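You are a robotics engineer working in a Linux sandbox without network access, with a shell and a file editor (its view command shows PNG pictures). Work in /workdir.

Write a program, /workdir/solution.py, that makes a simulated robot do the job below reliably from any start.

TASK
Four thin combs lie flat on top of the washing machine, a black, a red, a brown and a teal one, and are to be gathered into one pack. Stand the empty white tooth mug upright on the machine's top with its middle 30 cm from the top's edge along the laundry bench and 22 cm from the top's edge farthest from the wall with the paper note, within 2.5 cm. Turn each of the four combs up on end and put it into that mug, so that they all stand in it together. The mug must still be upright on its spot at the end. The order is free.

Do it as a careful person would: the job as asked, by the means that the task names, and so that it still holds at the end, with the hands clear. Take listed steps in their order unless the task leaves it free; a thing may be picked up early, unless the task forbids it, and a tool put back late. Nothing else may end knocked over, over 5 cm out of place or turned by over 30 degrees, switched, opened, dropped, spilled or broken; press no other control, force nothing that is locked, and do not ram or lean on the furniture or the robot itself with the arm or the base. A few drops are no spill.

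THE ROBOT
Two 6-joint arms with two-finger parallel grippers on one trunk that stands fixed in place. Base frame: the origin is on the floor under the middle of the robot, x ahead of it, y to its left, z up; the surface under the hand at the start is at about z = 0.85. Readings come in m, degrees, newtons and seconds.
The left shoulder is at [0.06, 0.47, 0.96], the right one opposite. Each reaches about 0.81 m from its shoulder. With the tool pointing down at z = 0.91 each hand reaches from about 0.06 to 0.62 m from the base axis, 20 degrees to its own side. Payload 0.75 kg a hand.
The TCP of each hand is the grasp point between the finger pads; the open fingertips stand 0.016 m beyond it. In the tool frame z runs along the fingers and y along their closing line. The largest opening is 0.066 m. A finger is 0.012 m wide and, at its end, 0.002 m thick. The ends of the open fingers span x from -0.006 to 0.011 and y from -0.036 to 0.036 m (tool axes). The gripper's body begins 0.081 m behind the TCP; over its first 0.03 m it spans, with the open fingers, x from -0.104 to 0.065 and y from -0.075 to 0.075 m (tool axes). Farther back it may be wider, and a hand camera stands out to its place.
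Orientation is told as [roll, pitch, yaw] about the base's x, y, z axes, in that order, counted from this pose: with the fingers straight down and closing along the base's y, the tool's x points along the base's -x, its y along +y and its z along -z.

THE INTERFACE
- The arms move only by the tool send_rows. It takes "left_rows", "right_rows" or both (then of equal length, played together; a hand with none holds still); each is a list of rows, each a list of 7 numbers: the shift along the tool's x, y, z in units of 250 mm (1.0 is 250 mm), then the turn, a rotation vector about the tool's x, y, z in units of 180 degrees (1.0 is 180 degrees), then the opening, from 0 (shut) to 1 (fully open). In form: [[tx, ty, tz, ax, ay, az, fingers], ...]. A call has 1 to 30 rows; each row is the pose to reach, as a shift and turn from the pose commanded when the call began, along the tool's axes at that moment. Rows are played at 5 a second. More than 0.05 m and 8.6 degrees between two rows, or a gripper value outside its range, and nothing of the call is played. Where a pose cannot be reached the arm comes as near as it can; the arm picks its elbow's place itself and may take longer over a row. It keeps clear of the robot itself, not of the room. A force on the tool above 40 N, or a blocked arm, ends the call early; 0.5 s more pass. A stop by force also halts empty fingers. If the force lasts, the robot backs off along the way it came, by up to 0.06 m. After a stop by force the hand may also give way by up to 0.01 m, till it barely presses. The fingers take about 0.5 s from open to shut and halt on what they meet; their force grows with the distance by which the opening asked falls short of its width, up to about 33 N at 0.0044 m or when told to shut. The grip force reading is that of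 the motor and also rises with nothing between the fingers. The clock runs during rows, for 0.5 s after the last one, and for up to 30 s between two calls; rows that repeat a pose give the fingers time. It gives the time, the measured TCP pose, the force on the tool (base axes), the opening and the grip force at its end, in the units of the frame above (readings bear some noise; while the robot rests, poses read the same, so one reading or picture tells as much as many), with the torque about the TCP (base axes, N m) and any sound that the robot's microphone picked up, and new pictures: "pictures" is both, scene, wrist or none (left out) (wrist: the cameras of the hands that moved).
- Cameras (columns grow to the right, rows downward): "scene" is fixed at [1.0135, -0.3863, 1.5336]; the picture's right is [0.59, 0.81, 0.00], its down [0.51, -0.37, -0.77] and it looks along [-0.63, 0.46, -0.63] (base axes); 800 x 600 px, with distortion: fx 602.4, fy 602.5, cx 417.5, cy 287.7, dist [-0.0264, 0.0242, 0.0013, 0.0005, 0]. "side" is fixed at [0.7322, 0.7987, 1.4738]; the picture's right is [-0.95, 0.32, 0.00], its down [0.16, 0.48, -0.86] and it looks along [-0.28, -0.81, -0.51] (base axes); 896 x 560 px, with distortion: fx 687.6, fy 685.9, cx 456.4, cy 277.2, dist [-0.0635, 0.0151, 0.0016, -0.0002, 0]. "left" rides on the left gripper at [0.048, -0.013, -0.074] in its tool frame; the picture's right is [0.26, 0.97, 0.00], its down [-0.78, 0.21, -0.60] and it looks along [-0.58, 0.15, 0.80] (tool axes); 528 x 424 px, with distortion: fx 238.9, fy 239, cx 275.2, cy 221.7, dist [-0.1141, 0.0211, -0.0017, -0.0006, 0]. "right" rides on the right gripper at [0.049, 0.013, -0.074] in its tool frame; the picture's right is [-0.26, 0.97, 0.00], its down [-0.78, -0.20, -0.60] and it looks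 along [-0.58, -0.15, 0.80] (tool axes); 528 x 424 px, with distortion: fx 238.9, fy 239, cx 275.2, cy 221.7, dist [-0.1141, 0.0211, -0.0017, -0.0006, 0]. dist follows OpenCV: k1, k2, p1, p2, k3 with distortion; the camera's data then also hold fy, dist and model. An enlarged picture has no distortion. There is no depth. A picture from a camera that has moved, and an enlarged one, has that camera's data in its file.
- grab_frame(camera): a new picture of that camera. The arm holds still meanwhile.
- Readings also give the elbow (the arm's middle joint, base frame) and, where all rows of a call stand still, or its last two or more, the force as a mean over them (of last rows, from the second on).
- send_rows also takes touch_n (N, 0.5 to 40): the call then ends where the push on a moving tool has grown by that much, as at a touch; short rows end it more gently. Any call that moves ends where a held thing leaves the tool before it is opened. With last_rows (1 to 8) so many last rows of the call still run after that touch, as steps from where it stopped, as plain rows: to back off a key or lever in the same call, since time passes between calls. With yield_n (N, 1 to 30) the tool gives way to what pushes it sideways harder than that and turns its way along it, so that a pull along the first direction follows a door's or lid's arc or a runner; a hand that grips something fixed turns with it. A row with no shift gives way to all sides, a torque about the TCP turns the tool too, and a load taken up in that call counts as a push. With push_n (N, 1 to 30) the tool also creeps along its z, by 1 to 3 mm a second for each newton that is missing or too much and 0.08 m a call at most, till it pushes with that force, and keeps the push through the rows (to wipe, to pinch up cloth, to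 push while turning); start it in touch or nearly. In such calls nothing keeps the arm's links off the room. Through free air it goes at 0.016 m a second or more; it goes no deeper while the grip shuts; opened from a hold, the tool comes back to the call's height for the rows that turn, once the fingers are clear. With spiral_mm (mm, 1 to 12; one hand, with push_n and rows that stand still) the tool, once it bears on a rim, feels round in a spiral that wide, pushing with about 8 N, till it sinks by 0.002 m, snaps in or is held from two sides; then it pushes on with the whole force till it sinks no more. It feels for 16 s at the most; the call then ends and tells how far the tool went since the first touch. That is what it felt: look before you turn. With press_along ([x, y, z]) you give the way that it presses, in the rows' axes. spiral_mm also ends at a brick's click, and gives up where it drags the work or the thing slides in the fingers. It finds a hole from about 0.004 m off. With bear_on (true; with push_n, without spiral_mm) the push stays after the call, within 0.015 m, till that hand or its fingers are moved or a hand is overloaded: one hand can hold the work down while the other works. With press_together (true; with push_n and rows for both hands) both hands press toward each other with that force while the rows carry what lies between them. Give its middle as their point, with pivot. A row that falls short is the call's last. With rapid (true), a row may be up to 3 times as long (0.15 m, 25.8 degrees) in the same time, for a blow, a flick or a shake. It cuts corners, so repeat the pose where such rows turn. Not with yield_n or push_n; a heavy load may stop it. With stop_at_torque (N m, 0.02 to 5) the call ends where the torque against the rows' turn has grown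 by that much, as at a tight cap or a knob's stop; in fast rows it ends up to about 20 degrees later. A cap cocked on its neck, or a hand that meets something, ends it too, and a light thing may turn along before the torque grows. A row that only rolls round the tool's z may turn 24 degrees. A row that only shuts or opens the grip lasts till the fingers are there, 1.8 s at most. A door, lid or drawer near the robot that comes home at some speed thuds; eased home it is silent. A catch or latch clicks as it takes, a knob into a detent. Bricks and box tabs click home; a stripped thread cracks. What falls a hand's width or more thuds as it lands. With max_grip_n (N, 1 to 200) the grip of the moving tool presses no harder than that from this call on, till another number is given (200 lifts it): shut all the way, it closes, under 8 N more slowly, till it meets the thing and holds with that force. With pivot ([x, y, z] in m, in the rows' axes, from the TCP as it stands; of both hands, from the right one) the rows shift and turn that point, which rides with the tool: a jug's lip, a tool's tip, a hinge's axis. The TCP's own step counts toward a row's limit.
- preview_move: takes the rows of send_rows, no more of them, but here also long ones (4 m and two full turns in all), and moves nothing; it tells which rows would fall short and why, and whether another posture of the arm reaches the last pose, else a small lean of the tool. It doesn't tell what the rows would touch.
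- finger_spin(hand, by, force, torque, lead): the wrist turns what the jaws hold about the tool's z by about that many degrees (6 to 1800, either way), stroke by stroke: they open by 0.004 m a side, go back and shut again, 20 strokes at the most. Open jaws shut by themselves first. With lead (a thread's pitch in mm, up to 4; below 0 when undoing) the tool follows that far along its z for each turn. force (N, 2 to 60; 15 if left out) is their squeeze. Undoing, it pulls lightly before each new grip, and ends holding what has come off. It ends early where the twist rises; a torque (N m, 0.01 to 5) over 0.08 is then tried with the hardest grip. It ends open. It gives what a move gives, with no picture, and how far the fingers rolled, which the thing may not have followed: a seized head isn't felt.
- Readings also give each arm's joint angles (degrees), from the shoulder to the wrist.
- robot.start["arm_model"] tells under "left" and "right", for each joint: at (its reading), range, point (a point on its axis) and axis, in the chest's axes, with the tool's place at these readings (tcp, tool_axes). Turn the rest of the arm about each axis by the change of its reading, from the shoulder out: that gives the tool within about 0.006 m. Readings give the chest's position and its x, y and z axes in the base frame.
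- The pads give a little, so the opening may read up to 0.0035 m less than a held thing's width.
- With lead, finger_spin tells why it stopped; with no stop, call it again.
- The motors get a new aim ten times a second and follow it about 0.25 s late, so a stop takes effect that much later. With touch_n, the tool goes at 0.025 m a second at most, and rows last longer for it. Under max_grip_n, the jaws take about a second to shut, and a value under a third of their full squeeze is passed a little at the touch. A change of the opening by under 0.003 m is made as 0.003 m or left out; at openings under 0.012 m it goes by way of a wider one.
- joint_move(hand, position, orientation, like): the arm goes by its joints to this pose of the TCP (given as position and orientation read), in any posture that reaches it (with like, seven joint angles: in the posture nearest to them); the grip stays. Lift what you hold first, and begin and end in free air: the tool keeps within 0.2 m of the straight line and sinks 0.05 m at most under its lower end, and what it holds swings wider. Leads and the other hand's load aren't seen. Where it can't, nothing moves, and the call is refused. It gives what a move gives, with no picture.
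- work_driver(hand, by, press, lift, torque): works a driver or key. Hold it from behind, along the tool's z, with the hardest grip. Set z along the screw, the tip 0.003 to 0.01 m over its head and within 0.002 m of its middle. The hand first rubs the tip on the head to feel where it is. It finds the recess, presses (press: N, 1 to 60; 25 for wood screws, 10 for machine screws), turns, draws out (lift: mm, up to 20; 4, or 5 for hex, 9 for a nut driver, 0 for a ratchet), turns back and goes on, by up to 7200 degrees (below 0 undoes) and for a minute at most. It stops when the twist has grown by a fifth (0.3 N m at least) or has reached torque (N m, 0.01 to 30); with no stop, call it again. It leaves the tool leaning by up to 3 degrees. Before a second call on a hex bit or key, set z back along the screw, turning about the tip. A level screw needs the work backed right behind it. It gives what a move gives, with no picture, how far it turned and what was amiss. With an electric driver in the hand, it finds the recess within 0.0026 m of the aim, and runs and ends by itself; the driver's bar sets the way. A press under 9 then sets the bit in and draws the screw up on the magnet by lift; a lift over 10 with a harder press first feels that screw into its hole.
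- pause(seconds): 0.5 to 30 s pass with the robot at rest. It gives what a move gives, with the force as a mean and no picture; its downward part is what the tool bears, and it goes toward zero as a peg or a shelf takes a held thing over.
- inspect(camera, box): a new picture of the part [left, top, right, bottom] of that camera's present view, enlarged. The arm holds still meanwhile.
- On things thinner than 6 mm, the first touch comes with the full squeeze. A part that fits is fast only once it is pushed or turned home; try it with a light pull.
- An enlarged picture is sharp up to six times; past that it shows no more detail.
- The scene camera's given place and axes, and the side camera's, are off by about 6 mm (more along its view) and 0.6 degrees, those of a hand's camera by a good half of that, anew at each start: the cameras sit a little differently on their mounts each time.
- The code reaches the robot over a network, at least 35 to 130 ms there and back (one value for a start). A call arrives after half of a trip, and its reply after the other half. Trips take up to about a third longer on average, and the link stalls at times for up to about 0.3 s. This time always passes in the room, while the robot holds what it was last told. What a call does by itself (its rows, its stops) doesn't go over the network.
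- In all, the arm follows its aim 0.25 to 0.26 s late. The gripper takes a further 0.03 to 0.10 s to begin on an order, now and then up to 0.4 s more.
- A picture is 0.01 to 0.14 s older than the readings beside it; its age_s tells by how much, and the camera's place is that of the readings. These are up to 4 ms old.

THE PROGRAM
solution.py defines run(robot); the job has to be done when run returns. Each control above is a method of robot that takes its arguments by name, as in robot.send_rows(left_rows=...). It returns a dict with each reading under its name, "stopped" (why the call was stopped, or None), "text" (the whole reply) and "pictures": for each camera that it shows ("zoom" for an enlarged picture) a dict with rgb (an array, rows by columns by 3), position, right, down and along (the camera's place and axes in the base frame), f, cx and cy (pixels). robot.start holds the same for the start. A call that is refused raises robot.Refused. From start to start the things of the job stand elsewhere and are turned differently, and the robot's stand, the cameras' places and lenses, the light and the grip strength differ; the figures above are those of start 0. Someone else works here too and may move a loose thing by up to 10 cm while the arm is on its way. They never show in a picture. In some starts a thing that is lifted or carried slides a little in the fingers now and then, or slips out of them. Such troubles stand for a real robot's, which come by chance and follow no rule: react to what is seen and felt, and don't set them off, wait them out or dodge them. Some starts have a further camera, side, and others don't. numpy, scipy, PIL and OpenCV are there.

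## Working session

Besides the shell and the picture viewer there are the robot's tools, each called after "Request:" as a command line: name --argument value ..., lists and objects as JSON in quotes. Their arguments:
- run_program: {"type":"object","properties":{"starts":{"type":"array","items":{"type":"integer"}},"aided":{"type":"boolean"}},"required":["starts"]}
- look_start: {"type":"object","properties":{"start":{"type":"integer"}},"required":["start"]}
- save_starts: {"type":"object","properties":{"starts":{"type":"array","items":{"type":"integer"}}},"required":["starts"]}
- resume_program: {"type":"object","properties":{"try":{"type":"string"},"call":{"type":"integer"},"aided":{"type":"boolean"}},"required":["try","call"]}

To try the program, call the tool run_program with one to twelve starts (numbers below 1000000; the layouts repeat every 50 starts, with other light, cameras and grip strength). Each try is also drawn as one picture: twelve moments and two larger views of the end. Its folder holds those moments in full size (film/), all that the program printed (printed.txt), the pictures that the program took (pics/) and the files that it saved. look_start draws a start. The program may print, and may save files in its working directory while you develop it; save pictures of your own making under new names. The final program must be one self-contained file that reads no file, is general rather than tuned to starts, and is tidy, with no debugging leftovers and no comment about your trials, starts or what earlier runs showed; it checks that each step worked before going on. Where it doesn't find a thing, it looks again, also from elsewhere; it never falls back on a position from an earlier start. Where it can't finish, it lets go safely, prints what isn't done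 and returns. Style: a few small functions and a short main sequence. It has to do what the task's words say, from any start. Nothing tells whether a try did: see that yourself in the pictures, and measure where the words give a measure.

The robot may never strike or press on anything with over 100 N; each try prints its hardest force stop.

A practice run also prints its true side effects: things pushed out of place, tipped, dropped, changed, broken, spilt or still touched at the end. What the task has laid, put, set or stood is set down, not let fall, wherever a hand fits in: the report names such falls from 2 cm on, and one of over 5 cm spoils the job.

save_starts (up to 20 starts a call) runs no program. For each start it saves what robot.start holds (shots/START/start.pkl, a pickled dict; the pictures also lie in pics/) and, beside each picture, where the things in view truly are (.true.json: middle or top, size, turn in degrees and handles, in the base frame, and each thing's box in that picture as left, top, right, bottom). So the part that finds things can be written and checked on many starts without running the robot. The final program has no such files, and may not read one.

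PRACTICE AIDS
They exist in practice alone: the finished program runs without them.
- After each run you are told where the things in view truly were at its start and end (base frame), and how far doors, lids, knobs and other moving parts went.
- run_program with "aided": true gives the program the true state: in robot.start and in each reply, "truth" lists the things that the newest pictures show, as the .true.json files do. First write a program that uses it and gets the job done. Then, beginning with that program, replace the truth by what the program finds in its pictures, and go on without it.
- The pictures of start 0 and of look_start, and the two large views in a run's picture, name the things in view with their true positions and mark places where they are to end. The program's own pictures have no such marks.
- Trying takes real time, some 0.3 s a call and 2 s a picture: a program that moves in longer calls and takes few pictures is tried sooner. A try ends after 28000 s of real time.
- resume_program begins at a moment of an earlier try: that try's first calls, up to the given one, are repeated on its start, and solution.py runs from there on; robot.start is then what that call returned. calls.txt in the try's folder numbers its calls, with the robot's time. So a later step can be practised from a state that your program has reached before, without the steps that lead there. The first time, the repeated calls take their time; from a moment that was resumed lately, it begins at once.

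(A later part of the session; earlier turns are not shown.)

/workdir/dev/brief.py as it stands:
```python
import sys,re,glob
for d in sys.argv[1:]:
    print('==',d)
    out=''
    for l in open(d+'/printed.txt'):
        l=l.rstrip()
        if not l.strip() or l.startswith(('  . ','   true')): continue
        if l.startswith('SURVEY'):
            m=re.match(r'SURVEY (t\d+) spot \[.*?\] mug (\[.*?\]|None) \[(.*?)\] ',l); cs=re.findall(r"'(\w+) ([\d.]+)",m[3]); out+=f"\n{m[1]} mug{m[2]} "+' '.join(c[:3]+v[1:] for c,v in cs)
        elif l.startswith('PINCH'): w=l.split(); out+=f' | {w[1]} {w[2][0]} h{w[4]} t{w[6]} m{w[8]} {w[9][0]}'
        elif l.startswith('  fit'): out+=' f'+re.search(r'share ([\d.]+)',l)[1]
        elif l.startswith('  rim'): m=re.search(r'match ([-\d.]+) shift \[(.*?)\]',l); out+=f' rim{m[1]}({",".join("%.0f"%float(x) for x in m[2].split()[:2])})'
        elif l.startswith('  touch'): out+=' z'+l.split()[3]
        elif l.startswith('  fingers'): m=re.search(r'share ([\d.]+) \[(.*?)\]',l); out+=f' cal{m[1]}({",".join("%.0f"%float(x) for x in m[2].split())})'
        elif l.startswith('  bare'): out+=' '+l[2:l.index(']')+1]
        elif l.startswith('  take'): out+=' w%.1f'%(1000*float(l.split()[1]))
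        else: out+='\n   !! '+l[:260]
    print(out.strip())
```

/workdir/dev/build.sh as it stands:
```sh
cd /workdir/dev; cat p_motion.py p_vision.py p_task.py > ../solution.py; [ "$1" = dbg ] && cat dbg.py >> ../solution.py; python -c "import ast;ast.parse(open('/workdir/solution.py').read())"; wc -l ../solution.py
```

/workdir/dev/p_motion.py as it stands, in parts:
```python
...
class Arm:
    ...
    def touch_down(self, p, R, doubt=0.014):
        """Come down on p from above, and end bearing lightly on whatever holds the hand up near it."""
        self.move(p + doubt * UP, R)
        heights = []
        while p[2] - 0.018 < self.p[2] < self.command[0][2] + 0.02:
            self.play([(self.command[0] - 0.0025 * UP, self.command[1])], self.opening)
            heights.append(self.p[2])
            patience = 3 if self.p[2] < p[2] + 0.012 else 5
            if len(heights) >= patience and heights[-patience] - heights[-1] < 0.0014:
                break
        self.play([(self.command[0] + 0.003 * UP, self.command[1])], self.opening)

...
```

Request:
run_program --starts '[1052,2019,2070,2121,2173,2224,2275,2327,2379,2430,2481,2532]'

```text
start 1052: the program ran to its end; ended at 390 s after 236 calls; force stops 0; side effects: none; picture: runs/029_start1052/film.png
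truly, at the start (base frame, m): tooth mug middle [0.398, 0.005, 0.899], turned -35.0 degrees; washing machine top top [0.65, 0.11, 0.85], turned -90.0 degrees; comb middle [0.451, -0.164, 0.852], turned 177.0 degrees; comb middle [0.449, -0.097, 0.852], turned 169.0 degrees; comb middle [0.472, 0.148, 0.852], turned 175.0 degrees; comb middle [0.494, 0.228, 0.852], turned -167.0 degrees; wristwatch middle [0.452, -0.237, 0.855], turned 170.0 degrees
truly, at the end (base frame, m): tooth mug middle [0.543, -0.001, 0.899], turned -35.0 degrees; washing machine top top [0.65, 0.11, 0.85], turned -90.0 degrees; comb middle [0.558, 0.006, 0.934], turned 29.0 degrees; comb middle [0.562, 0.009, 0.934], turned 29.0 degrees; comb middle [0.554, 0.004, 0.934], turned -151.0 degrees; comb middle [0.549, 0.002, 0.934], turned -151.0 degrees; wristwatch middle [0.452, -0.237, 0.855], turned 170.0 degrees; cleaning cloth middle [0.387, 0.508, 0.851], its own corners [[0.271, 0.617, 0.851], [0.277, 0.399, 0.851], [0.497, 0.404, 0.851], [0.491, 0.622, 0.851]], 100% lying open

start 2019: the program ran to its end; ended at 397 s after 252 calls; force stops 0; side effects: none; picture: runs/029_start2019/film.png
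truly, at the start (base frame, m): tooth mug middle [0.373, 0.006, 0.899], turned -95.0 degrees; washing machine top top [0.65, 0.11, 0.85], turned -90.0 degrees; comb middle [0.479, -0.17, 0.852], turned 0.0 degrees; comb middle [0.479, -0.1, 0.852], turned 0.0 degrees; comb middle [0.479, 0.15, 0.852], turned 0.0 degrees; comb middle [0.613, 0.176, 0.852], turned -77.0 degrees; wristwatch middle [0.512, -0.237, 0.855], turned 170.0 degrees
truly, at the end (base frame, m): tooth mug middle [0.529, -0.001, 0.899], turned -80.0 degrees; washing machine top top [0.65, 0.11, 0.85], turned -90.0 degrees; comb middle [0.544, -0.009, 0.934], turned -30.0 degrees; comb middle [0.54, -0.007, 0.934], turned -30.0 degrees; comb middle [0.548, -0.012, 0.934], turned 150.0 degrees; comb middle [0.536, -0.005, 0.934], turned 150.0 degrees; wristwatch middle [0.512, -0.237, 0.855], turned 170.0 degrees; cleaning cloth middle [0.387, 0.508, 0.851], its own corners [[0.271, 0.617, 0.851], [0.277, 0.399, 0.851], [0.497, 0.404, 0.851], [0.491, 0.622, 0.851]], 100% lying open

start 2070: the program ran to its end; ended at 512 s after 334 calls; force stops 0; side effects: none; picture: runs/029_start2070/film.png
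truly, at the start (base frame, m): tooth mug middle [0.349, -0.04, 0.899], turned -85.0 degrees; washing machine top top [0.6, 0.06, 0.85], turned -90.0 degrees; comb middle [0.44, -0.201, 0.852], turned 179.0 degrees; comb middle [0.409, -0.151, 0.852], turned 0.0 degrees; comb middle [0.489, 0.034, 0.852], turned -2.0 degrees; comb middle [0.418, 0.197, 0.852], turned -13.0 degrees; wristwatch middle [0.457, -0.287, 0.855], turned 170.0 degrees; washing machine soap drawer middle [0.377, -0.208, 0.742], slid to 0.0 (shut 0.0, open 0.2)
truly, at the end (base frame, m): tooth mug middle [0.483, -0.056, 0.899], turned -79.0 degrees; washing machine top top [0.6, 0.06, 0.85], turned -90.0 degrees; comb middle [0.502, -0.046, 0.934], turned 28.0 degrees; comb middle [0.489, -0.052, 0.934], turned -152.0 degrees; comb middle [0.493, -0.05, 0.934], turned 28.0 degrees; comb middle [0.497, -0.047, 0.934], turned 28.0 degrees; wristwatch middle [0.457, -0.287, 0.855], turned 170.0 degrees; cleaning cloth middle [0.337, 0.458, 0.851], its own corners [[0.221, 0.567, 0.851], [0.227, 0.349, 0.851], [0.447, 0.354, 0.851], [0.441, 0.572, 0.851]], 100% lying open; washing machine soap drawer middle [0.377, -0.208, 0.742], slid to 0.0 (shut 0.0, open 0.2)
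truly, parts that move: washing machine soap drawer slides from 0 (shut) to 200 (open) mm: 0 at the start, 0 to 0 on the way, 0 at the end

start 2121: the program ran to its end; ended at 432 s after 286 calls; force stops 0; side effects: none; picture: runs/029_start2121/film.png
truly, at the start (base frame, m): tooth mug middle [0.446, 0.008, 0.899], turned -9.0 degrees; washing machine top top [0.65, 0.11, 0.85], turned -90.0 degrees; comb middle [0.499, -0.172, 0.852], turned 5.0 degrees; comb middle [0.482, -0.1, 0.852], turned 0.0 degrees; comb middle [0.474, 0.14, 0.852], turned -24.0 degrees; comb middle [0.617, 0.186, 0.852], turned -76.0 degrees; wristwatch middle [0.515, -0.237, 0.855], turned 170.0 degrees; washing machine soap drawer middle [0.427, -0.158, 0.742], slid to 0.0 (shut 0.0, open 0.2)
truly, at the end (base frame, m): tooth mug middle [0.532, 0.005, 0.899], turned -3.0 degrees; washing machine top top [0.65, 0.11, 0.85], turned -90.0 degrees; comb middle [0.551, 0.015, 0.934], turned -149.0 degrees; comb middle [0.547, 0.014, 0.934], turned -149.0 degrees; comb middle [0.543, 0.011, 0.934], turned 31.0 degrees; comb middle [0.539, 0.008, 0.934], turned 31.0 degrees; wristwatch middle [0.515, -0.237, 0.855], turned 170.0 degrees; cleaning cloth middle [0.387, 0.508, 0.851], its own corners [[0.271, 0.617, 0.851], [0.277, 0.399, 0.851], [0.497, 0.404, 0.851], [0.491, 0.622, 0.851]], 100% lying open
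truly, parts that move: washing machine soap drawer slides from 0 (shut) to 200 (open) mm: 0 at the start, 0 to 0 on the way, 0 at the end

start 2173: the program ran to its end; ended at 411 s after 251 calls; force stops 0; side effects: none; picture: runs/029_start2173/film.png
truly, at the start (base frame, m): tooth mug middle [0.469, 0.016, 0.899], turned -11.0 degrees; washing machine top top [0.7, 0.11, 0.85], turned -90.0 degrees; comb middle [0.508, -0.173, 0.852], turned -7.0 degrees; comb middle [0.461, -0.092, 0.852], turned 15.0 degrees; comb middle [0.506, 0.148, 0.852], turned 19.0 degrees; comb middle [0.54, 0.231, 0.852], turned 0.0 degrees; wristwatch middle [0.488, -0.237, 0.855], turned 170.0 degrees; washing machine soap drawer middle [0.477, -0.158, 0.742], slid to 0.0 (shut 0.0, open 0.2)
truly, at the end (base frame, m): tooth mug middle [0.584, 0.0, 0.899], turned -8.0 degrees; washing machine top top [0.7, 0.11, 0.85], turned -90.0 degrees; comb middle [0.6, 0.007, 0.934], turned -154.0 degrees; comb middle [0.604, 0.009, 0.934], turned -154.0 degrees; comb middle [0.595, 0.005, 0.934], turned 26.0 degrees; comb middle [0.596, -0.006, 0.935], turned 2.0 degrees; wristwatch middle [0.488, -0.237, 0.855], turned 170.0 degrees
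truly, parts that move: washing machine soap drawer slides from 0 (shut) to 200 (open) mm: 0 at the start, 0 to 0 on the way, 0 at the end

start 2224: the program ran to its end; ended at 364 s after 233 calls; force stops 0; side effects: none; picture: runs/029_start2224/film.png
truly, at the start (base frame, m): tooth mug middle [0.44, 0.033, 0.899], turned -90.0 degrees; washing machine top top [0.7, 0.11, 0.85], turned -90.0 degrees; comb middle [0.5, -0.137, 0.852], turned 0.0 degrees; comb middle [0.5, -0.067, 0.852], turned 0.0 degrees; comb middle [0.498, 0.174, 0.852], turned -2.0 degrees; comb middle [0.523, 0.269, 0.852], turned 12.0 degrees; wristwatch middle [0.533, -0.204, 0.855], turned 170.0 degrees
truly, at the end (base frame, m): tooth mug middle [0.578, -0.003, 0.899], turned -91.0 degrees; washing machine top top [0.7, 0.11, 0.85], turned -90.0 degrees; comb middle [0.59, -0.007, 0.934], turned -25.0 degrees; comb middle [0.584, -0.007, 0.934], turned -26.0 degrees; comb middle [0.593, -0.011, 0.934], turned 155.0 degrees; comb middle [0.597, -0.013, 0.934], turned 155.0 degrees; wristwatch middle [0.533, -0.204, 0.855], turned 170.0 degrees

start 2275: the program ran to its end; ended at 368 s after 240 calls; force stops 0; side effects: none; picture: runs/029_start2275/film.png
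truly, at the start (base frame, m): tooth mug middle [0.423, -0.049, 0.899], turned -150.0 degrees; washing machine top top [0.6, 0.11, 0.85], turned -90.0 degrees; comb middle [0.4, -0.219, 0.852], turned 0.0 degrees; comb middle [0.4, -0.149, 0.852], turned 0.0 degrees; comb middle [0.424, 0.087, 0.852], turned 175.0 degrees; comb middle [0.458, 0.23, 0.852], turned -3.0 degrees; wristwatch middle [0.433, -0.286, 0.855], turned 170.0 degrees; washing machine soap drawer middle [0.377, -0.158, 0.742], slid to 0.0 (shut 0.0, open 0.2)
truly, at the end (base frame, m): tooth mug middle [0.489, -0.006, 0.899], turned -146.0 degrees; washing machine top top [0.6, 0.11, 0.85], turned -90.0 degrees; comb middle [0.503, 0.003, 0.934], turned -149.0 degrees; comb middle [0.508, 0.004, 0.934], turned -149.0 degrees; comb middle [0.499, 0.0, 0.934], turned -149.0 degrees; comb middle [0.495, -0.002, 0.934], turned 31.0 degrees; wristwatch middle [0.433, -0.286, 0.855], turned 170.0 degrees; cleaning cloth middle [0.337, 0.508, 0.851], its own corners [[0.221, 0.617, 0.851], [0.227, 0.399, 0.851], [0.447, 0.404, 0.851], [0.441, 0.622, 0.851]], 100% lying open; washing machine soap drawer middle [0.377, -0.158, 0.742], slid to 0.0 (shut 0.0, open 0.2)
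truly, parts that move: washing machine soap drawer slides from 0 (shut) to 200 (open) mm: 0 at the start, 0 to 0 on the way, 0 at the end; washing machine program dial turns from 0 (shut) to 315 (open) degrees: -0 at the start, -0 to -0 on the way, -0 at the end; washing machine power button slides from 0 (shut) to 2 (open) mm: -0 at the start, -0 to -0 on the way, -0 at the end

start 2327: the program ran to its end; ended at 374 s after 234 calls; force stops 0; side effects: none; picture: runs/029_start2327/film.png
truly, at the start (base frame, m): tooth mug middle [0.368, 0.001, 0.899], turned -178.0 degrees; washing machine top top [0.65, 0.11, 0.85], turned -90.0 degrees; comb middle [0.461, -0.163, 0.852], turned -169.0 degrees; comb middle [0.38, -0.085, 0.852], turned -9.0 degrees; comb middle [0.444, 0.13, 0.852], turned 172.0 degrees; comb middle [0.444, 0.225, 0.852], turned -164.0 degrees; wristwatch middle [0.446, -0.237, 0.855], turned 170.0 degrees
truly, at the end (base frame, m): tooth mug middle [0.54, -0.009, 0.899], turned -165.0 degrees; washing machine top top [0.65, 0.11, 0.85], turned -90.0 degrees; comb middle [0.554, 0.0, 0.934], turned 29.0 degrees; comb middle [0.558, 0.002, 0.934], turned -151.0 degrees; comb middle [0.55, -0.002, 0.934], turned -151.0 degrees; comb middle [0.542, 0.002, 0.935], turned -131.0 degrees; wristwatch middle [0.446, -0.237, 0.855], turned 170.0 degrees; cleaning cloth middle [0.387, 0.508, 0.851], its own corners [[0.271, 0.617, 0.851], [0.277, 0.399, 0.851], [0.497, 0.404, 0.851], [0.491, 0.622, 0.851]], 100% lying open
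truly, parts that move: washing machine soap drawer slides from 0 (shut) to 200 (open) mm: 0 at the start, 0 to 0 on the way, 0 at the end

start 2379: the program ran to its end; ended at 338 s after 215 calls; force stops 0; side effects: none; picture: runs/029_start2379/film.png
truly, at the start (base frame, m): tooth mug middle [0.358, -0.081, 0.899], turned 133.0 degrees; washing machine top top [0.6, 0.06, 0.85], turned -90.0 degrees; comb middle [0.408, -0.246, 0.852], turned 4.0 degrees; comb middle [0.4, -0.19, 0.852], turned 0.0 degrees; comb middle [0.432, 0.043, 0.852], turned -7.0 degrees; comb middle [0.396, 0.189, 0.852], turned 64.0 degrees; wristwatch middle [0.433, -0.327, 0.855], turned 170.0 degrees; washing machine soap drawer middle [0.377, -0.208, 0.742], slid to 0.0 (shut 0.0, open 0.2)
truly, at the end (base frame, m): tooth mug middle [0.488, -0.056, 0.899], turned 142.0 degrees; washing machine top top [0.6, 0.06, 0.85], turned -90.0 degrees; comb middle [0.503, -0.048, 0.934], turned -149.0 degrees; comb middle [0.508, -0.046, 0.934], turned -149.0 degrees; comb middle [0.495, -0.053, 0.934], turned 31.0 degrees; comb middle [0.499, -0.05, 0.934], turned -149.0 degrees; cleaning cloth middle [0.337, 0.458, 0.851], its own corners [[0.221, 0.567, 0.851], [0.227, 0.349, 0.851], [0.447, 0.354, 0.851], [0.441, 0.572, 0.851]], 100% lying open; wristwatch middle [0.433, -0.327, 0.855], turned 170.0 degrees; washing machine soap drawer middle [0.377, -0.208, 0.742], slid to 0.0 (shut 0.0, open 0.2)
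truly, parts that move: washing machine soap drawer slides from 0 (shut) to 200 (open) mm: 0 at the start, 0 to 0 on the way, 0 at the end

start 2430: the program ran to its end; ended at 373 s after 230 calls; force stops 0; side effects: none; picture: runs/029_start2430/film.png
truly, at the start (base frame, m): tooth mug middle [0.459, -0.051, 0.899], turned -156.0 degrees; washing machine top top [0.7, 0.06, 0.85], turned -90.0 degrees; comb middle [0.539, -0.22, 0.852], turned 0.0 degrees; comb middle [0.539, -0.15, 0.852], turned 0.0 degrees; comb middle [0.588, 0.053, 0.852], turned 13.0 degrees; comb middle [0.515, 0.165, 0.852], turned -152.0 degrees; wristwatch middle [0.572, -0.287, 0.855], turned 170.0 degrees
truly, at the end (base frame, m): tooth mug middle [0.584, -0.043, 0.899], turned -156.0 degrees; washing machine top top [0.7, 0.06, 0.85], turned -90.0 degrees; comb middle [0.604, -0.035, 0.934], turned -157.0 degrees; comb middle [0.599, -0.036, 0.934], turned -157.0 degrees; comb middle [0.591, -0.04, 0.934], turned 23.0 degrees; comb middle [0.595, -0.038, 0.934], turned -157.0 degrees; cleaning cloth middle [0.437, 0.458, 0.851], its own corners [[0.321, 0.567, 0.851], [0.327, 0.349, 0.851], [0.547, 0.354, 0.851], [0.541, 0.572, 0.851]], 100% lying open

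start 2481: the program ran to its end; ended at 396 s after 257 calls; force stops 0; side effects: none; picture: runs/029_start2481/film.png
truly, at the start (base frame, m): tooth mug middle [0.44, -0.015, 0.899], turned -90.0 degrees; washing machine top top [0.7, 0.06, 0.85], turned -90.0 degrees; comb middle [0.518, -0.18, 0.852], turned -169.0 degrees; comb middle [0.5, -0.115, 0.852], turned 0.0 degrees; comb middle [0.582, 0.069, 0.852], turned 141.0 degrees; comb middle [0.5, 0.215, 0.852], turned 0.0 degrees; wristwatch middle [0.533, -0.252, 0.855], turned 170.0 degrees
truly, at the end (base frame, m): tooth mug middle [0.58, -0.05, 0.899], turned -83.0 degrees; washing machine top top [0.7, 0.06, 0.85], turned -90.0 degrees; comb middle [0.599, -0.041, 0.933], turned 24.0 degrees; comb middle [0.595, -0.043, 0.933], turned -156.0 degrees; comb middle [0.586, -0.042, 0.938], turned -145.0 degrees; comb middle [0.591, -0.045, 0.933], turned 24.0 degrees; cleaning cloth middle [0.437, 0.458, 0.851], its own corners [[0.321, 0.567, 0.851], [0.327, 0.349, 0.851], [0.547, 0.354, 0.851], [0.541, 0.572, 0.851]], 100% lying open; wristwatch middle [0.533, -0.252, 0.855], turned 170.0 degrees

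start 2532: the program ran to its end; ended at 393 s after 259 calls; force stops 0; side effects: none; picture: runs/029_start2532/film.png
truly, at the start (base frame, m): tooth mug middle [0.372, 0.011, 0.899], turned -3.0 degrees; washing machine top top [0.6, 0.11, 0.85], turned -90.0 degrees; comb middle [0.45, -0.16, 0.852], turned 2.0 degrees; comb middle [0.347, -0.089, 0.852], turned 5.0 degrees; comb middle [0.456, 0.116, 0.852], turned 36.0 degrees; comb middle [0.438, 0.247, 0.852], turned -174.0 degrees; wristwatch middle [0.459, -0.237, 0.855], turned 170.0 degrees
truly, at the end (base frame, m): tooth mug middle [0.488, -0.002, 0.899], turned -1.0 degrees; washing machine top top [0.6, 0.11, 0.85], turned -90.0 degrees; comb middle [0.499, 0.0, 0.935], turned -16.0 degrees; comb middle [0.502, -0.011, 0.934], turned -34.0 degrees; comb middle [0.499, -0.009, 0.934], turned 146.0 degrees; comb middle [0.507, -0.013, 0.934], turned -34.0 degrees; wristwatch middle [0.459, -0.237, 0.855], turned 170.0 degrees; cleaning cloth middle [0.337, 0.508, 0.851], its own corners [[0.221, 0.617, 0.851], [0.227, 0.399, 0.851], [0.447, 0.404, 0.851], [0.441, 0.622, 0.851]], 100% lying open; washing machine soap drawer middle [0.377, -0.158, 0.742], slid to 0.0 (shut 0.0, open 0.2)
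truly, parts that move: washing machine soap drawer slides from 0 (shut) to 200 (open) mm: 0 at the start, 0 to 0 on the way, 0 at the end
```

```bash
cd /workdir/dev; for d in ../runs/029_start*; do python brief.py $d | grep -B1 '!! \|^==' | grep -v '^--\|four combs\|Looking again, as the .* arm did not get there: stopped\|^t[0-9]* mug\[[^]]*\] $' | sed 's/ cal[0-9.]*([^)]*)//g; s/; the commanded.*//' | cut -c1-190; done
```

```text
== ../runs/029_start1052
== ../runs/029_start2019
t6 mug[-159.   11.] tea.99 bla.98 red.97 bro.99 rim0.86(-2,-12) rim0.23(3,14)
   !! Looking again, as the mug is not where it was seen.
== ../runs/029_start2070
t110 mug[ 2. -4.] red.83 bla.92 bro.98 | brown r h0 t35 m28 d f1.00 f1.00 z+1.6 w32.8
   !!   STOPPED stopped in row 4 (right hand): the held thing left the tool
t141 mug[ 3. -4.] red.83 bla.92 bro.98 | black l h348 t25 m20 r f1.00 f1.00 z+3.2 w32.8
   !!   STOPPED stopped in row 4 (left hand): the held thing left the tool
t272 mug[ 3. -3.] red.83 bro.98 | brown r h0 t35 m18 d f1.00 f1.00 z+2.0 w32.8
   !!   STOPPED stopped in row 4 (right hand): the held thing left the tool
== ../runs/029_start2121
t210 mug[1. 6.] red.97 bla.99 | red r h87 t30 m30 d f1.00 f1.00 z+0.9 w32.8
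   !!   STOPPED stopped in row 4 (right hand): the held thing left the tool
t295 mug[1. 8.] bla.99 | black l h285 t30 m5 r f1.00 f1.00 z+11.5
   !! Looking again, as the left fingers shut to 0 mm.
== ../runs/029_start2173
t6 mug[-111.   17.] bro.95 tea.98 bla.96 red.95 rim0.75(4,8) rim0.21(-14,-4)
   !! Looking again, as the mug is not where it was seen.
== ../runs/029_start2224
== ../runs/029_start2275
== ../runs/029_start2327
== ../runs/029_start2379
t163 mug[ 6. -4.] bla.92 red.78 | black l h243 t25 m20 r f0.93 f0.81
   !! Looking again, as the black comb is not where it was seen.
== ../runs/029_start2430
== ../runs/029_start2481
t112 mug[0. 0.] red.96 bla.97 bro.98 | brown r h0 t30 m30 d f1.00 f1.00 z+2.2 w32.8
   !!   STOPPED stopped in row 7 (right hand): the held thing left the tool
== ../runs/029_start2532
t109 mug[ 7. -2.] tea.99 bro.83 red.95 | teal r h3 t25 m20 r f1.00 f1.00 z+2.9 w32.9
   !!   STOPPED stopped in row 4 (right hand): the held thing left the tool
```

```bash
cd /workdir/dev; awk '/SURVEY t295/{f=1} f&&n<22{print; n++}' ../runs/029_start2121/printed.txt | cut -c1-190
```

```text
SURVEY t295 spot [ 0.529 -0.   ] mug [1. 8.] ['black 0.99 0.616,0.184 105'] ['brown', 'red', 'teal'] pic 38
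PINCH black left heading 285 tilt 30 merit 5 relay
  . swing<pinch<relay l t306 [0.591 0.28  1.064] e [ 2.  -2.9 -6.4] [-0.1  0.8 -0.2] F [-29.2, 4.4, -13.0] w 0.0518 sl 15
  . pinch<relay l t308 [0.59  0.281 0.942] e [ 0.7 -2.6 -4.6] [-0.4  0.3 -0.4] F [5.0, -1.5, 6.6] w 0.0518 sl 40
  fit pinch<relay share 1.00 shift [ 0.7  3.3 -6.3] rot [ 0.1 -0.2 -0.6] pic 39
  . pinch<relay l t310 [0.594 0.26  0.891] e [-2.6 -3.4 -5.6] [-0.1  1.1 -0.3] F [-8.2, 2.6, 2.6] w 0.0518 sl 40
  fit pinch<relay share 1.00 shift [-0.5 -1.4  1.9] rot [-0.3  0.2 -0.1] pic 40
  . pinch<relay l t311 [0.603 0.239 0.886] e [ 1.4 -3.  -0.5] [-0.3  0.  -0.2] F [-22.4, 6.0, 1.3] w 0.0518 sl 37
  . touch_down<pinch<relay l t312 [0.603 0.239 0.882] e [ 1.8 -3.   4.2] [-0.2 -0.6 -0.4] F [17.6, -5.1, 0.6] w 0.0518 sl 37
  touch pinch<relay at +11.5 side [ 4.1 -2.7] z [18.2, 18.1, 17.2, 16.8, 15.8, 13.7, 12.4, 12.1, 11.8, 11.5] Fz [3.6, 5.7, 2.4]
Looking again, as the left fingers shut to 0 mm.
  . park<park l t322 [0.605 0.24  0.897] e [ 0.1  0.1 -8.2] [0.2 1.  0.3] F [-2.4, -0.3, -8.5] w 0.0 sl 36
  . park<park l t325 [0.587 0.244 1.068] e [ 1.2 -0.4 -1.6] [-0.2  0.4  0.2] F [-30.8, 7.3, -12.8] w 0.0 sl 12
  . swing<park<park l t330 [0.174 0.249 1.117] e [ 3.7 -1.  -3.1] [ 0.2 -0.3 -0.2] F [6.1, -10.0, 9.2] w 0.0657 sl 35
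SURVEY t330 spot [ 0.529 -0.   ] mug [0. 7.] ['black 0.99 0.616,0.184 105'] ['brown', 'red', 'teal'] pic 42
PINCH black left heading 285 tilt 30 merit -5 relay
  . swing<pinch<relay l t339 [0.589 0.282 1.069] e [-0.3 -0.9 -1.5] [ 0.3  0.5 -0. ] F [-29.7, 4.9, -12.9] w 0.0517 sl 15
  . pinch<relay l t342 [0.59  0.282 0.948] e [ 1.1 -1.1  0.8] [-0.1  0.1 -0.3] F [5.1, -1.0, 5.9] w 0.0517 sl 40
  fit pinch<relay share 1.00 shift [ 0.9  3.6 -6.7] rot [-0.2 -0.2 -0.5] pic 43
  . pinch<relay l t344 [0.597 0.26  0.897] e [-0.8 -3.5  0.4] [-0.2  0.2 -0.4] F [-18.4, 4.9, 0.5] w 0.0517 sl 40
  fit pinch<relay share 1.00 shift [-0.1 -1.6  2.9] rot [ 0.1  0.1 -0.1] pic 44
  . pinch<relay l t345 [0.602 0.24  0.888] e [-0.3 -2.1  1.4] [-0.   0.1 -0.1] F [-23.1, 7.0, 0.0] w 0.0517 sl 37
```

```bash
cd /workdir/dev; sed -i 's/patience = 3 if self.p\[2\] < p\[2\] + 0.012 else 5/patience = 3 if self.p[2] < p[2] + 0.008 else 5/' p_motion.py; grep -n "patience =" p_motion.py; sh build.sh; cp ../solution.py clean_v2.py; sh build.sh dbg
```

```text
184:            patience = 3 if self.p[2] < p[2] + 0.008 else 5
900 ../solution.py
985 ../solution.py
```

Request:
run_program --starts '[3033,3084,3135,3186,3237,3288,3339,3390,3442,3494,3546,3598]'

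```text
start 3033: the program ran to its end; ended at 380 s after 238 calls; force stops 0; side effects: none; picture: runs/030_start3033/film.png
truly, at the start (base frame, m): tooth mug middle [0.45, 0.03, 0.899], turned 126.0 degrees; washing machine top top [0.7, 0.16, 0.85], turned -90.0 degrees; comb middle [0.579, -0.152, 0.852], turned -169.0 degrees; comb middle [0.467, -0.065, 0.852], turned 173.0 degrees; comb middle [0.491, 0.148, 0.852], turned -8.0 degrees; comb middle [0.471, 0.282, 0.852], turned 58.0 degrees; wristwatch middle [0.533, -0.219, 0.855], turned 170.0 degrees; washing machine soap drawer middle [0.477, -0.108, 0.742], slid to 0.0 (shut 0.0, open 0.2)
truly, at the end (base frame, m): tooth mug middle [0.586, 0.044, 0.899], turned 118.0 degrees; washing machine top top [0.7, 0.16, 0.85], turned -90.0 degrees; comb middle [0.596, 0.039, 0.933], turned 152.0 degrees; comb middle [0.589, 0.032, 0.939], turned 132.0 degrees; comb middle [0.605, 0.034, 0.933], turned 152.0 degrees; comb middle [0.601, 0.037, 0.933], turned 152.0 degrees; wristwatch middle [0.533, -0.219, 0.855], turned 170.0 degrees
truly, parts that move: washing machine soap drawer slides from 0 (shut) to 200 (open) mm: 0 at the start, 0 to 0 on the way, 0 at the end

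start 3084: the program ran to its end; ended at 414 s after 248 calls; force stops 0; side effects: none; picture: runs/030_start3084/film.png
truly, at the start (base frame, m): tooth mug middle [0.417, 0.0, 0.899], turned -101.0 degrees; washing machine top top [0.7, 0.11, 0.85], turned -90.0 degrees; comb middle [0.447, -0.17, 0.852], turned 0.0 degrees; comb middle [0.447, -0.1, 0.852], turned 0.0 degrees; comb middle [0.48, 0.131, 0.852], turned 150.0 degrees; comb middle [0.484, 0.25, 0.852], turned -155.0 degrees; wristwatch middle [0.48, -0.237, 0.855], turned 170.0 degrees; washing machine soap drawer middle [0.477, -0.158, 0.742], slid to 0.0 (shut 0.0, open 0.2)
truly, at the end (base frame, m): tooth mug middle [0.583, -0.005, 0.899], turned -79.0 degrees; washing machine top top [0.7, 0.11, 0.85], turned -90.0 degrees; comb middle [0.603, 0.004, 0.934], turned -154.0 degrees; comb middle [0.598, 0.003, 0.934], turned -154.0 degrees; comb middle [0.59, -0.003, 0.934], turned -157.0 degrees; comb middle [0.594, 0.001, 0.934], turned -154.0 degrees; wristwatch middle [0.48, -0.237, 0.855], turned 170.0 degrees
truly, parts that move: washing machine soap drawer slides from 0 (shut) to 200 (open) mm: 0 at the start, 0 to 0 on the way, 0 at the end; washing machine program dial turns from 0 (shut) to 315 (open) degrees: -0 at the start, -0 to -0 on the way, -0 at the end; washing machine power button slides from 0 (shut) to 2 (open) mm: -0 at the start, -0 to -0 on the way, -0 at the end; washing machine start button slides from 0 (shut) to 2 (open) mm: -0 at the start, -0 to -0 on the way, -0 at the end

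start 3135: the program ran to its end; ended at 378 s after 237 calls; force stops 0; side effects: none; picture: runs/030_start3135/film.png
truly, at the start (base frame, m): tooth mug middle [0.446, 0.061, 0.899], turned 30.0 degrees; washing machine top top [0.7, 0.16, 0.85], turned -90.0 degrees; comb middle [0.504, -0.118, 0.852], turned -6.0 degrees; comb middle [0.532, -0.05, 0.852], turned 0.0 degrees; comb middle [0.518, 0.205, 0.852], turned 160.0 degrees; comb middle [0.538, 0.309, 0.852], turned -10.0 degrees
truly, at the end (base frame, m): tooth mug middle [0.589, 0.042, 0.899], turned 20.0 degrees; washing machine top top [0.7, 0.16, 0.85], turned -90.0 degrees; comb middle [0.6, 0.036, 0.934], turned -19.0 degrees; comb middle [0.596, 0.039, 0.934], turned -20.0 degrees; comb middle [0.605, 0.035, 0.934], turned -19.0 degrees; comb middle [0.609, 0.034, 0.934], turned 161.0 degrees
truly, parts that move: washing machine soap drawer slides from 0 (shut) to 200 (open) mm: 0 at the start, 0 to 0 on the way, 0 at the end

start 3186: the program ran to its end; ended at 377 s after 235 calls; force stops 0; side effects: none; picture: runs/030_start3186/film.png
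truly, at the start (base frame, m): tooth mug middle [0.39, 0.008, 0.899], turned -90.0 degrees; washing machine top top [0.65, 0.16, 0.85], turned -90.0 degrees; comb middle [0.45, -0.162, 0.852], turned 0.0 degrees; comb middle [0.522, -0.053, 0.852], turned -19.0 degrees; comb middle [0.45, 0.158, 0.852], turned 0.0 degrees; comb middle [0.431, 0.231, 0.852], turned -173.0 degrees; wristwatch middle [0.483, -0.229, 0.855], turned 170.0 degrees
truly, at the end (base frame, m): tooth mug middle [0.525, 0.048, 0.899], turned -98.0 degrees; washing machine top top [0.65, 0.16, 0.85], turned -90.0 degrees; comb middle [0.532, 0.042, 0.934], turned -27.0 degrees; comb middle [0.536, 0.041, 0.934], turned 153.0 degrees; comb middle [0.545, 0.037, 0.934], turned 153.0 degrees; comb middle [0.541, 0.04, 0.934], turned -27.0 degrees; wristwatch middle [0.483, -0.229, 0.855], turned 170.0 degrees

start 3237: the program ran to its end; ended at 322 s after 202 calls; force stops 0; side effects: none; picture: runs/030_start3237/film.png
truly, at the start (base frame, m): tooth mug middle [0.381, 0.066, 0.899], turned -135.0 degrees; washing machine top top [0.65, 0.16, 0.85], turned -90.0 degrees; comb middle [0.404, -0.12, 0.852], turned 0.0 degrees; comb middle [0.435, -0.036, 0.852], turned -4.0 degrees; comb middle [0.404, 0.2, 0.852], turned 0.0 degrees; comb middle [0.473, 0.284, 0.852], turned -161.0 degrees; wristwatch middle [0.437, -0.187, 0.855], turned 170.0 degrees
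truly, at the end (base frame, m): tooth mug middle [0.54, 0.047, 0.899], turned -138.0 degrees; washing machine top top [0.65, 0.16, 0.85], turned -90.0 degrees; comb middle [0.547, 0.044, 0.934], turned -27.0 degrees; comb middle [0.55, 0.039, 0.934], turned 153.0 degrees; comb middle [0.555, 0.04, 0.934], turned 153.0 degrees; comb middle [0.56, 0.038, 0.934], turned -27.0 degrees; wristwatch middle [0.437, -0.187, 0.855], turned 170.0 degrees
truly, parts that move: washing machine soap drawer slides from 0 (shut) to 200 (open) mm: 0 at the start, 0 to 0 on the way, 0 at the end

start 3288: the program ran to its end; ended at 428 s after 279 calls; force stops 4, the hardest at 40 N; side effects: none; picture: runs/030_start3288/film.png
truly, at the start (base frame, m): tooth mug middle [0.391, 0.0, 0.899], turned -90.0 degrees; washing machine top top [0.7, 0.11, 0.85], turned -90.0 degrees; comb middle [0.47, -0.165, 0.852], turned -7.0 degrees; comb middle [0.451, -0.1, 0.852], turned 0.0 degrees; comb middle [0.472, 0.108, 0.852], turned 24.0 degrees; comb middle [0.565, 0.207, 0.852], turned 176.0 degrees; wristwatch middle [0.484, -0.237, 0.855], turned 170.0 degrees
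truly, at the end (base frame, m): tooth mug middle [0.586, -0.006, 0.899], turned -79.0 degrees; washing machine top top [0.7, 0.11, 0.85], turned -90.0 degrees; comb middle [0.601, 0.001, 0.934], turned -153.0 degrees; comb middle [0.606, 0.003, 0.934], turned -153.0 degrees; comb middle [0.592, -0.001, 0.934], turned 32.0 degrees; comb middle [0.597, 0.0, 0.934], turned -153.0 degrees; wristwatch middle [0.484, -0.237, 0.855], turned 170.0 degrees
truly, parts that move: washing machine soap drawer slides from 0 (shut) to 200 (open) mm: 0 at the start, 0 to 0 on the way, 0 at the end

start 3339: the program ran to its end; ended at 423 s after 281 calls; force stops 0; side effects: none; picture: runs/030_start3339/film.png
truly, at the start (base frame, m): tooth mug middle [0.388, 0.009, 0.899], turned 179.0 degrees; washing machine top top [0.7, 0.16, 0.85], turned -90.0 degrees; comb middle [0.507, -0.16, 0.852], turned -176.0 degrees; comb middle [0.496, -0.082, 0.852], turned -180.0 degrees; comb middle [0.488, 0.138, 0.852], turned 169.0 degrees; comb middle [0.518, 0.3, 0.852], turned -4.0 degrees; wristwatch middle [0.533, -0.22, 0.855], turned 170.0 degrees; washing machine soap drawer middle [0.477, -0.108, 0.742], slid to 0.0 (shut 0.0, open 0.2)
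truly, at the end (base frame, m): tooth mug middle [0.593, 0.048, 0.899], turned 180.0 degrees; washing machine top top [0.7, 0.16, 0.85], turned -90.0 degrees; comb middle [0.604, 0.044, 0.934], turned 155.0 degrees; comb middle [0.599, 0.046, 0.934], turned 155.0 degrees; comb middle [0.612, 0.04, 0.934], turned -25.0 degrees; comb middle [0.608, 0.042, 0.934], turned 155.0 degrees; wristwatch middle [0.533, -0.22, 0.855], turned 170.0 degrees
truly, parts that move: washing machine soap drawer slides from 0 (shut) to 200 (open) mm: 0 at the start, 0 to 0 on the way, 0 at the end

start 3390: the program ran to its end; ended at 365 s after 232 calls; force stops 0; side effects: none; picture: runs/030_start3390/film.png
truly, at the start (base frame, m): tooth mug middle [0.413, -0.056, 0.899], turned -157.0 degrees; washing machine top top [0.65, 0.06, 0.85], turned -90.0 degrees; comb middle [0.504, -0.23, 0.852], turned -179.0 degrees; comb middle [0.517, -0.161, 0.852], turned 178.0 degrees; comb middle [0.507, 0.088, 0.852], turned 169.0 degrees; comb middle [0.551, 0.172, 0.852], turned -9.0 degrees; wristwatch middle [0.535, -0.287, 0.855], turned 170.0 degrees
truly, at the end (base frame, m): tooth mug middle [0.539, -0.057, 0.899], turned -154.0 degrees; washing machine top top [0.65, 0.06, 0.85], turned -90.0 degrees; comb middle [0.559, -0.047, 0.934], turned 26.0 degrees; comb middle [0.555, -0.049, 0.934], turned 26.0 degrees; comb middle [0.55, -0.051, 0.934], turned -154.0 degrees; comb middle [0.546, -0.053, 0.934], turned 26.0 degrees; cleaning cloth middle [0.387, 0.458, 0.851], its own corners [[0.271, 0.567, 0.851], [0.277, 0.349, 0.851], [0.497, 0.354, 0.851], [0.491, 0.572, 0.851]], 100% lying open; wristwatch middle [0.535, -0.287, 0.855],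 turned 170.0 degrees

start 3442: the program ran to its end; ended at 340 s after 223 calls; force stops 0; side effects: none; picture: runs/030_start3442/film.png
truly, at the start (base frame, m): tooth mug middle [0.354, 0.047, 0.899], turned -151.0 degrees; washing machine top top [0.65, 0.16, 0.85], turned -90.0 degrees; comb middle [0.432, -0.124, 0.852], turned 176.0 degrees; comb middle [0.429, -0.035, 0.852], turned 2.0 degrees; comb middle [0.445, 0.191, 0.852], turned 0.0 degrees; comb middle [0.42, 0.279, 0.852], turned 170.0 degrees; wristwatch middle [0.441, -0.187, 0.855], turned 170.0 degrees
truly, at the end (base frame, m): tooth mug middle [0.541, 0.054, 0.899], turned -161.0 degrees; washing machine top top [0.65, 0.16, 0.85], turned -90.0 degrees; comb middle [0.546, 0.048, 0.935], turned 151.0 degrees; comb middle [0.551, 0.048, 0.934], turned 156.0 degrees; comb middle [0.56, 0.044, 0.934], turned 156.0 degrees; comb middle [0.555, 0.046, 0.934], turned -24.0 degrees; wristwatch middle [0.441, -0.187, 0.855], turned 170.0 degrees

start 3494: the program ran to its end; ended at 399 s after 248 calls; force stops 0; side effects: none; picture: runs/030_start3494/film.png
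truly, at the start (base frame, m): tooth mug middle [0.402, 0.002, 0.899], turned -53.0 degrees; washing machine top top [0.6, 0.11, 0.85], turned -90.0 degrees; comb middle [0.444, -0.182, 0.852], turned 3.0 degrees; comb middle [0.427, -0.116, 0.852], turned -177.0 degrees; comb middle [0.371, 0.138, 0.852], turned 46.0 degrees; comb middle [0.408, 0.258, 0.852], turned 3.0 degrees; wristwatch middle [0.502, -0.237, 0.855], turned 170.0 degrees
truly, at the end (base frame, m): tooth mug middle [0.481, -0.005, 0.899], turned -60.0 degrees; washing machine top top [0.6, 0.11, 0.85], turned -90.0 degrees; comb middle [0.49, -0.006, 0.938], turned -20.0 degrees; comb middle [0.49, -0.012, 0.933], turned 149.0 degrees; comb middle [0.494, -0.015, 0.933], turned -31.0 degrees; comb middle [0.498, -0.017, 0.933], turned 149.0 degrees; cleaning cloth middle [0.337, 0.508, 0.851], its own corners [[0.221, 0.617, 0.851], [0.227, 0.399, 0.851], [0.447, 0.404, 0.851], [0.441, 0.622, 0.851]], 100% lying open; wristwatch middle [0.502, -0.237, 0.855], turned 170.0 degrees; washing machine soap drawer middle [0.377, -0.158, 0.742], slid to 0.0 (shut 0.0, open 0.2)
truly, parts that move: washing machine soap drawer slides from 0 (shut) to 200 (open) mm: 0 at the start, 0 to 0 on the way, 0 at the end

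start 3546: the program ran to its end; ended at 382 s after 239 calls; force stops 0; side effects: none; picture: runs/030_start3546/film.png
truly, at the start (base frame, m): tooth mug middle [0.353, 0.006, 0.899], turned -83.0 degrees; washing machine top top [0.65, 0.11, 0.85], turned -90.0 degrees; comb middle [0.528, -0.162, 0.852], turned 7.0 degrees; comb middle [0.457, -0.076, 0.852], turned 4.0 degrees; comb middle [0.498, 0.122, 0.852], turned -6.0 degrees; comb middle [0.573, 0.226, 0.852], turned -6.0 degrees; wristwatch middle [0.514, -0.237, 0.855], turned 170.0 degrees
truly, at the end (base frame, m): tooth mug middle [0.532, 0.005, 0.899], turned -78.0 degrees; washing machine top top [0.65, 0.11, 0.85], turned -90.0 degrees; comb middle [0.551, 0.016, 0.934], turned -150.0 degrees; comb middle [0.547, 0.013, 0.934], turned -150.0 degrees; comb middle [0.538, 0.01, 0.935], turned 33.0 degrees; comb middle [0.542, 0.013, 0.934], turned 30.0 degrees; wristwatch middle [0.514, -0.237, 0.855], turned 170.0 degrees; cleaning cloth middle [0.387, 0.508, 0.851], its own corners [[0.271, 0.617, 0.851], [0.277, 0.399, 0.851], [0.497, 0.404, 0.851], [0.491, 0.622, 0.851]], 100% lying open

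start 3598: the program ran to its end; ended at 394 s after 246 calls; force stops 0; side effects: none; picture: runs/030_start3598/film.png
truly, at the start (base frame, m): tooth mug middle [0.481, -0.051, 0.899], turned 30.0 degrees; washing machine top top [0.65, 0.11, 0.85], turned -90.0 degrees; comb middle [0.45, -0.209, 0.852], turned 0.0 degrees; comb middle [0.478, -0.146, 0.852], turned -8.0 degrees; comb middle [0.481, 0.09, 0.852], turned -173.0 degrees; comb middle [0.549, 0.211, 0.852], turned -4.0 degrees; wristwatch middle [0.483, -0.276, 0.855], turned 170.0 degrees; washing machine soap drawer middle [0.427, -0.158, 0.742], slid to 0.0 (shut 0.0, open 0.2)
truly, at the end (base frame, m): tooth mug middle [0.526, -0.006, 0.899], turned 35.0 degrees; washing machine top top [0.65, 0.11, 0.85], turned -90.0 degrees; comb middle [0.537, -0.012, 0.934], turned -30.0 degrees; comb middle [0.532, -0.011, 0.934], turned -34.0 degrees; comb middle [0.541, -0.014, 0.934], turned -30.0 degrees; comb middle [0.545, -0.016, 0.934], turned 150.0 degrees; wristwatch middle [0.483, -0.276, 0.855], turned 170.0 degrees; cleaning cloth middle [0.387, 0.508, 0.851], its own corners [[0.271, 0.617, 0.851], [0.277, 0.399, 0.851], [0.497, 0.404, 0.851], [0.491, 0.622, 0.851]], 100% lying open
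truly, parts that move: washing machine soap drawer slides from 0 (shut) to 200 (open) mm: 0 at the start, 0 to 0 on the way, 0 at the end
```

```bash
cd /workdir/dev; python brief.py ../runs/030_start3288 | sed 's/ cal[0-9.]*([^)]*)//g; s/; the commanded.*//' | cut -c1-200; grep -B3 -A4 STOPPED ../runs/030_start3288/printed.txt | grep -v "^Looking" | cut -c1-170 | head -50; for d in ../runs/030_start*; do [ $d != ../runs/030_start3288 ] && python brief.py $d | grep -B1 '!! \|^==' | grep -v '^--\|four combs\|Looking again, as the .* arm did not get there: stopped\|^t[0-9]* mug\[[^]]*\] $' | sed 's/ cal[0-9.]*([^)]*)//g; s/; the commanded.*//' | cut -c1-170; done
```

```text
== ../runs/030_start3288
t6 mug[-191.    4.] bro.94 red.95 bla.97 tea.99 rim0.97(6,-10) rim0.51(-1,1) w5.0 z-0.9
t42 mug[ 2. -8.] bro.95 red.97 bla.97 tea.99 rim0.98(1,-2) | brown r h0 t25 m30 d f1.00 f0.95 z+2.5 w32.8 f0.91 rim0.78(0,1) rim0.78(1,-2)
t111 mug[ 2. -7.] red.97 bla.97 tea.99 | teal r h354 t25 m30 d f1.00 f0.98 z+3.1 w32.9 f0.93 rim0.56(-0,0) rim0.73(3,-2)
t167 mug[ 3. -6.] red.96 bla.97 | red r h24 t30 m20 d f1.00 f1.00 z+2.3 w32.8
   !!   STOPPED stopped in row 4 (right hand): the force on the tool passed its limit at 40 N (the readings are from after the stop)
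   !! Looking again, as the right arm did not get there: stopped in row 4 (right hand): the force on the tool passed its limit at 40 N (the readings are from after the stop)
   !!   STOPPED stopped in row 3 (right hand): the force on the tool passed its limit at 40 N (the readings are from after the stop)
   !! Looking again, as the right arm did not get there: stopped in row 3 (right hand): the force on the tool passed its limit at 40 N (the readings are from after the stop)
   !!   STOPPED stopped in row 4 (right hand): the force on the tool passed its limit at 40 N (the readings are from after the stop)
   !! Looking again, as the right arm did not get there: stopped in row 4 (right hand): the force on the tool passed its limit at 40 N (the readings are from after the stop)
   !!   STOPPED stopped in row 4 (right hand): the force on the tool passed its limit at 40 N (the readings are from after the stop)
   !! Looking again, as the right arm did not get there: stopped in row 4 (right hand): the force on the tool passed its limit at 40 N (the readings are from after the stop)
t220 mug[ 3. -6.] red.96 bla.97 | black l h357 t25 m20 r f1.00 f1.00 z+3.7 w32.8 z+4.8
t266 mug[ 3. -6.] red.96 bla.98 | black r h120 t25 m25 d f1.00 f1.00 z+2.4 w32.8 f0.92 rim0.60(0,-1) rim0.74(3,-1)
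t326 mug[ 5. -6.] red.96 | red l h21 t30 m9 r f1.00 f1.00 z+3.5 w32.8 z+6.8
t371 mug[ 5. -6.] red.97 | red r h93 t30 m29 d f1.00 f1.00 z+3.3 w32.8 f0.85 rim0.51(-2,0) rim0.75(1,-2)
t428 mug[ 5. -4.] 
   !! The four combs stand in the mug on its spot.
  touch pinch<stand_comb at +2.3 side [0.4 2.2] z [14.3, 12.3, 11.5, 9.3, 8.8, 5.8, 4.9, 4.0, 2.3, 2.6, 2.2, 2.3] Fz [1.1, 5.7, -0.5]
  take 0.0328 32.1
  . pinch<stand_comb r t192 [0.427 0.085 0.901] e [0.7 0.6 0.8] [ 0.  -0.5  0.1] F [-17.4, -32.4, -2.9] w 0.0328 sl 1
  STOPPED stopped in row 4 (right hand): the force on the tool passed its limit at 40 N (the readings are from after the stop); the commanded pose is now the measured one
  . put_back<park<park r t194 [0.427 0.085 0.901] e [0.7 0.2 0.4] [-0.  -0.1 -0. ] F [-15.8, -30.0, -2.2] w 0.0328 sl 1
  STOPPED stopped in row 3 (right hand): the force on the tool passed its limit at 40 N (the readings are from after the stop); the commanded pose is now the measured one
  . put_back<park<park r t197 [0.427 0.085 0.91 ] e [0.1 0.4 8.7] [ 0.4 -0.6  0.1] F [-16.5, -31.8, -4.1] w 0.0328 sl 0
  STOPPED stopped in row 4 (right hand): the force on the tool passed its limit at 40 N (the readings are from after the stop); the commanded pose is now the measured one
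  . put_back<park<park r t199 [0.428 0.085 0.915] e [0.6 0.  5.5] [ 0.4 -0.4 -0.2] F [-15.8, -32.2, -3.9] w 0.0328 sl 1
  . touch_down<put_back<park r t200 [0.428 0.085 0.887] e [2.2 0.8 7.7] [ 0.3 -0.5 -0. ] F [2.3, 7.5, 6.7] w 0.0328 sl 9
  touch put_back<park<park at +0.1 side [3.4 1.2] z [21.7, 18.1, 14.3, 12.0, 10.6, 7.7, 2.7, 1.3, 0.4, 0.3, 0.1] Fz [7.7, 7.1, 6.3]
  . park<park r t212 [0.43  0.087 0.903] e [0.4 1.8 6. ] [ 0.4 -0.1  0.1] F [-2.1, -4.9, -8.9] w 0.0528 sl 5
  STOPPED stopped in row 4 (right hand): the force on the tool passed its limit at 40 N (the readings are from after the stop); the commanded pose is now the measured one
  . park<park r t214 [0.429 0.086 0.947] e [ 0.9  2.6 -4.3] [-0.   0.1  0.1] F [-13.9, -27.0, -5.1] w 0.0528 sl -2
  . park<park r t217 [0.403 0.034 1.066] e [ 1.6  1.2 -3.8] [ 0.1 -0.3 -0. ] F [7.1, 13.2, -1.1] w 0.0528 sl 8
  . swing<park<park r t220 [ 0.171 -0.248  1.113] e [ 1.1  1.5 -7.5] [ 0.3 -0.6 -0.4] F [6.3, 9.2, 7.6] w 0.0658 sl 35
== ../runs/030_start3033
== ../runs/030_start3084
== ../runs/030_start3135
== ../runs/030_start3186
t41 mug[-7. -1.] red.96 tea.99 bla.96 bro.97 rim0.98(-4,-4) | red l h0 t30 m29 d f1.00 f0.01
   !! Looking again, as the red comb is not where it was seen.
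t185 mug[-6.  0.] tea.99 bro.97 | teal r h0 t25 m20 r f1.00 f1.00 z+2.2 w32.8
   !!   STOPPED stopped in row 4 (right hand): the held thing left the tool
== ../runs/030_start3237
== ../runs/030_start3339
t165 mug[12.  2.] bro.97 tea.99 | brown r h0 t25 m20 r f1.00 f1.00 z+2.7 w33.1
   !!   STOPPED stopped in row 4 (right hand): the held thing left the tool
t340 mug[13.  2.] bro.96 | brown l h270 t30 m30 d f1.00 f1.00 z+1.2 w33.1
   !!   STOPPED stopped in row 5 (left hand): the held thing left the tool
== ../runs/030_start3390
== ../runs/030_start3442
t42 mug[9. 5.] bro.97 tea.99 bla.95 red.96 rim0.92(-9,12) | red l h0 t30 m29 d f1.00 f1.00 z+3.2 w33.0
   !!   STOPPED stopped in row 6 (left hand): the held thing left the tool
== ../runs/030_start3494
== ../runs/030_start3546
== ../runs/030_start3598
t6 mug[-50. -47.] red.84 bla.96 bro.98 tea.99 rim1.03(4,-9) rim0.17(16,4)
   !! Looking again, as the mug is not where it was seen.
```

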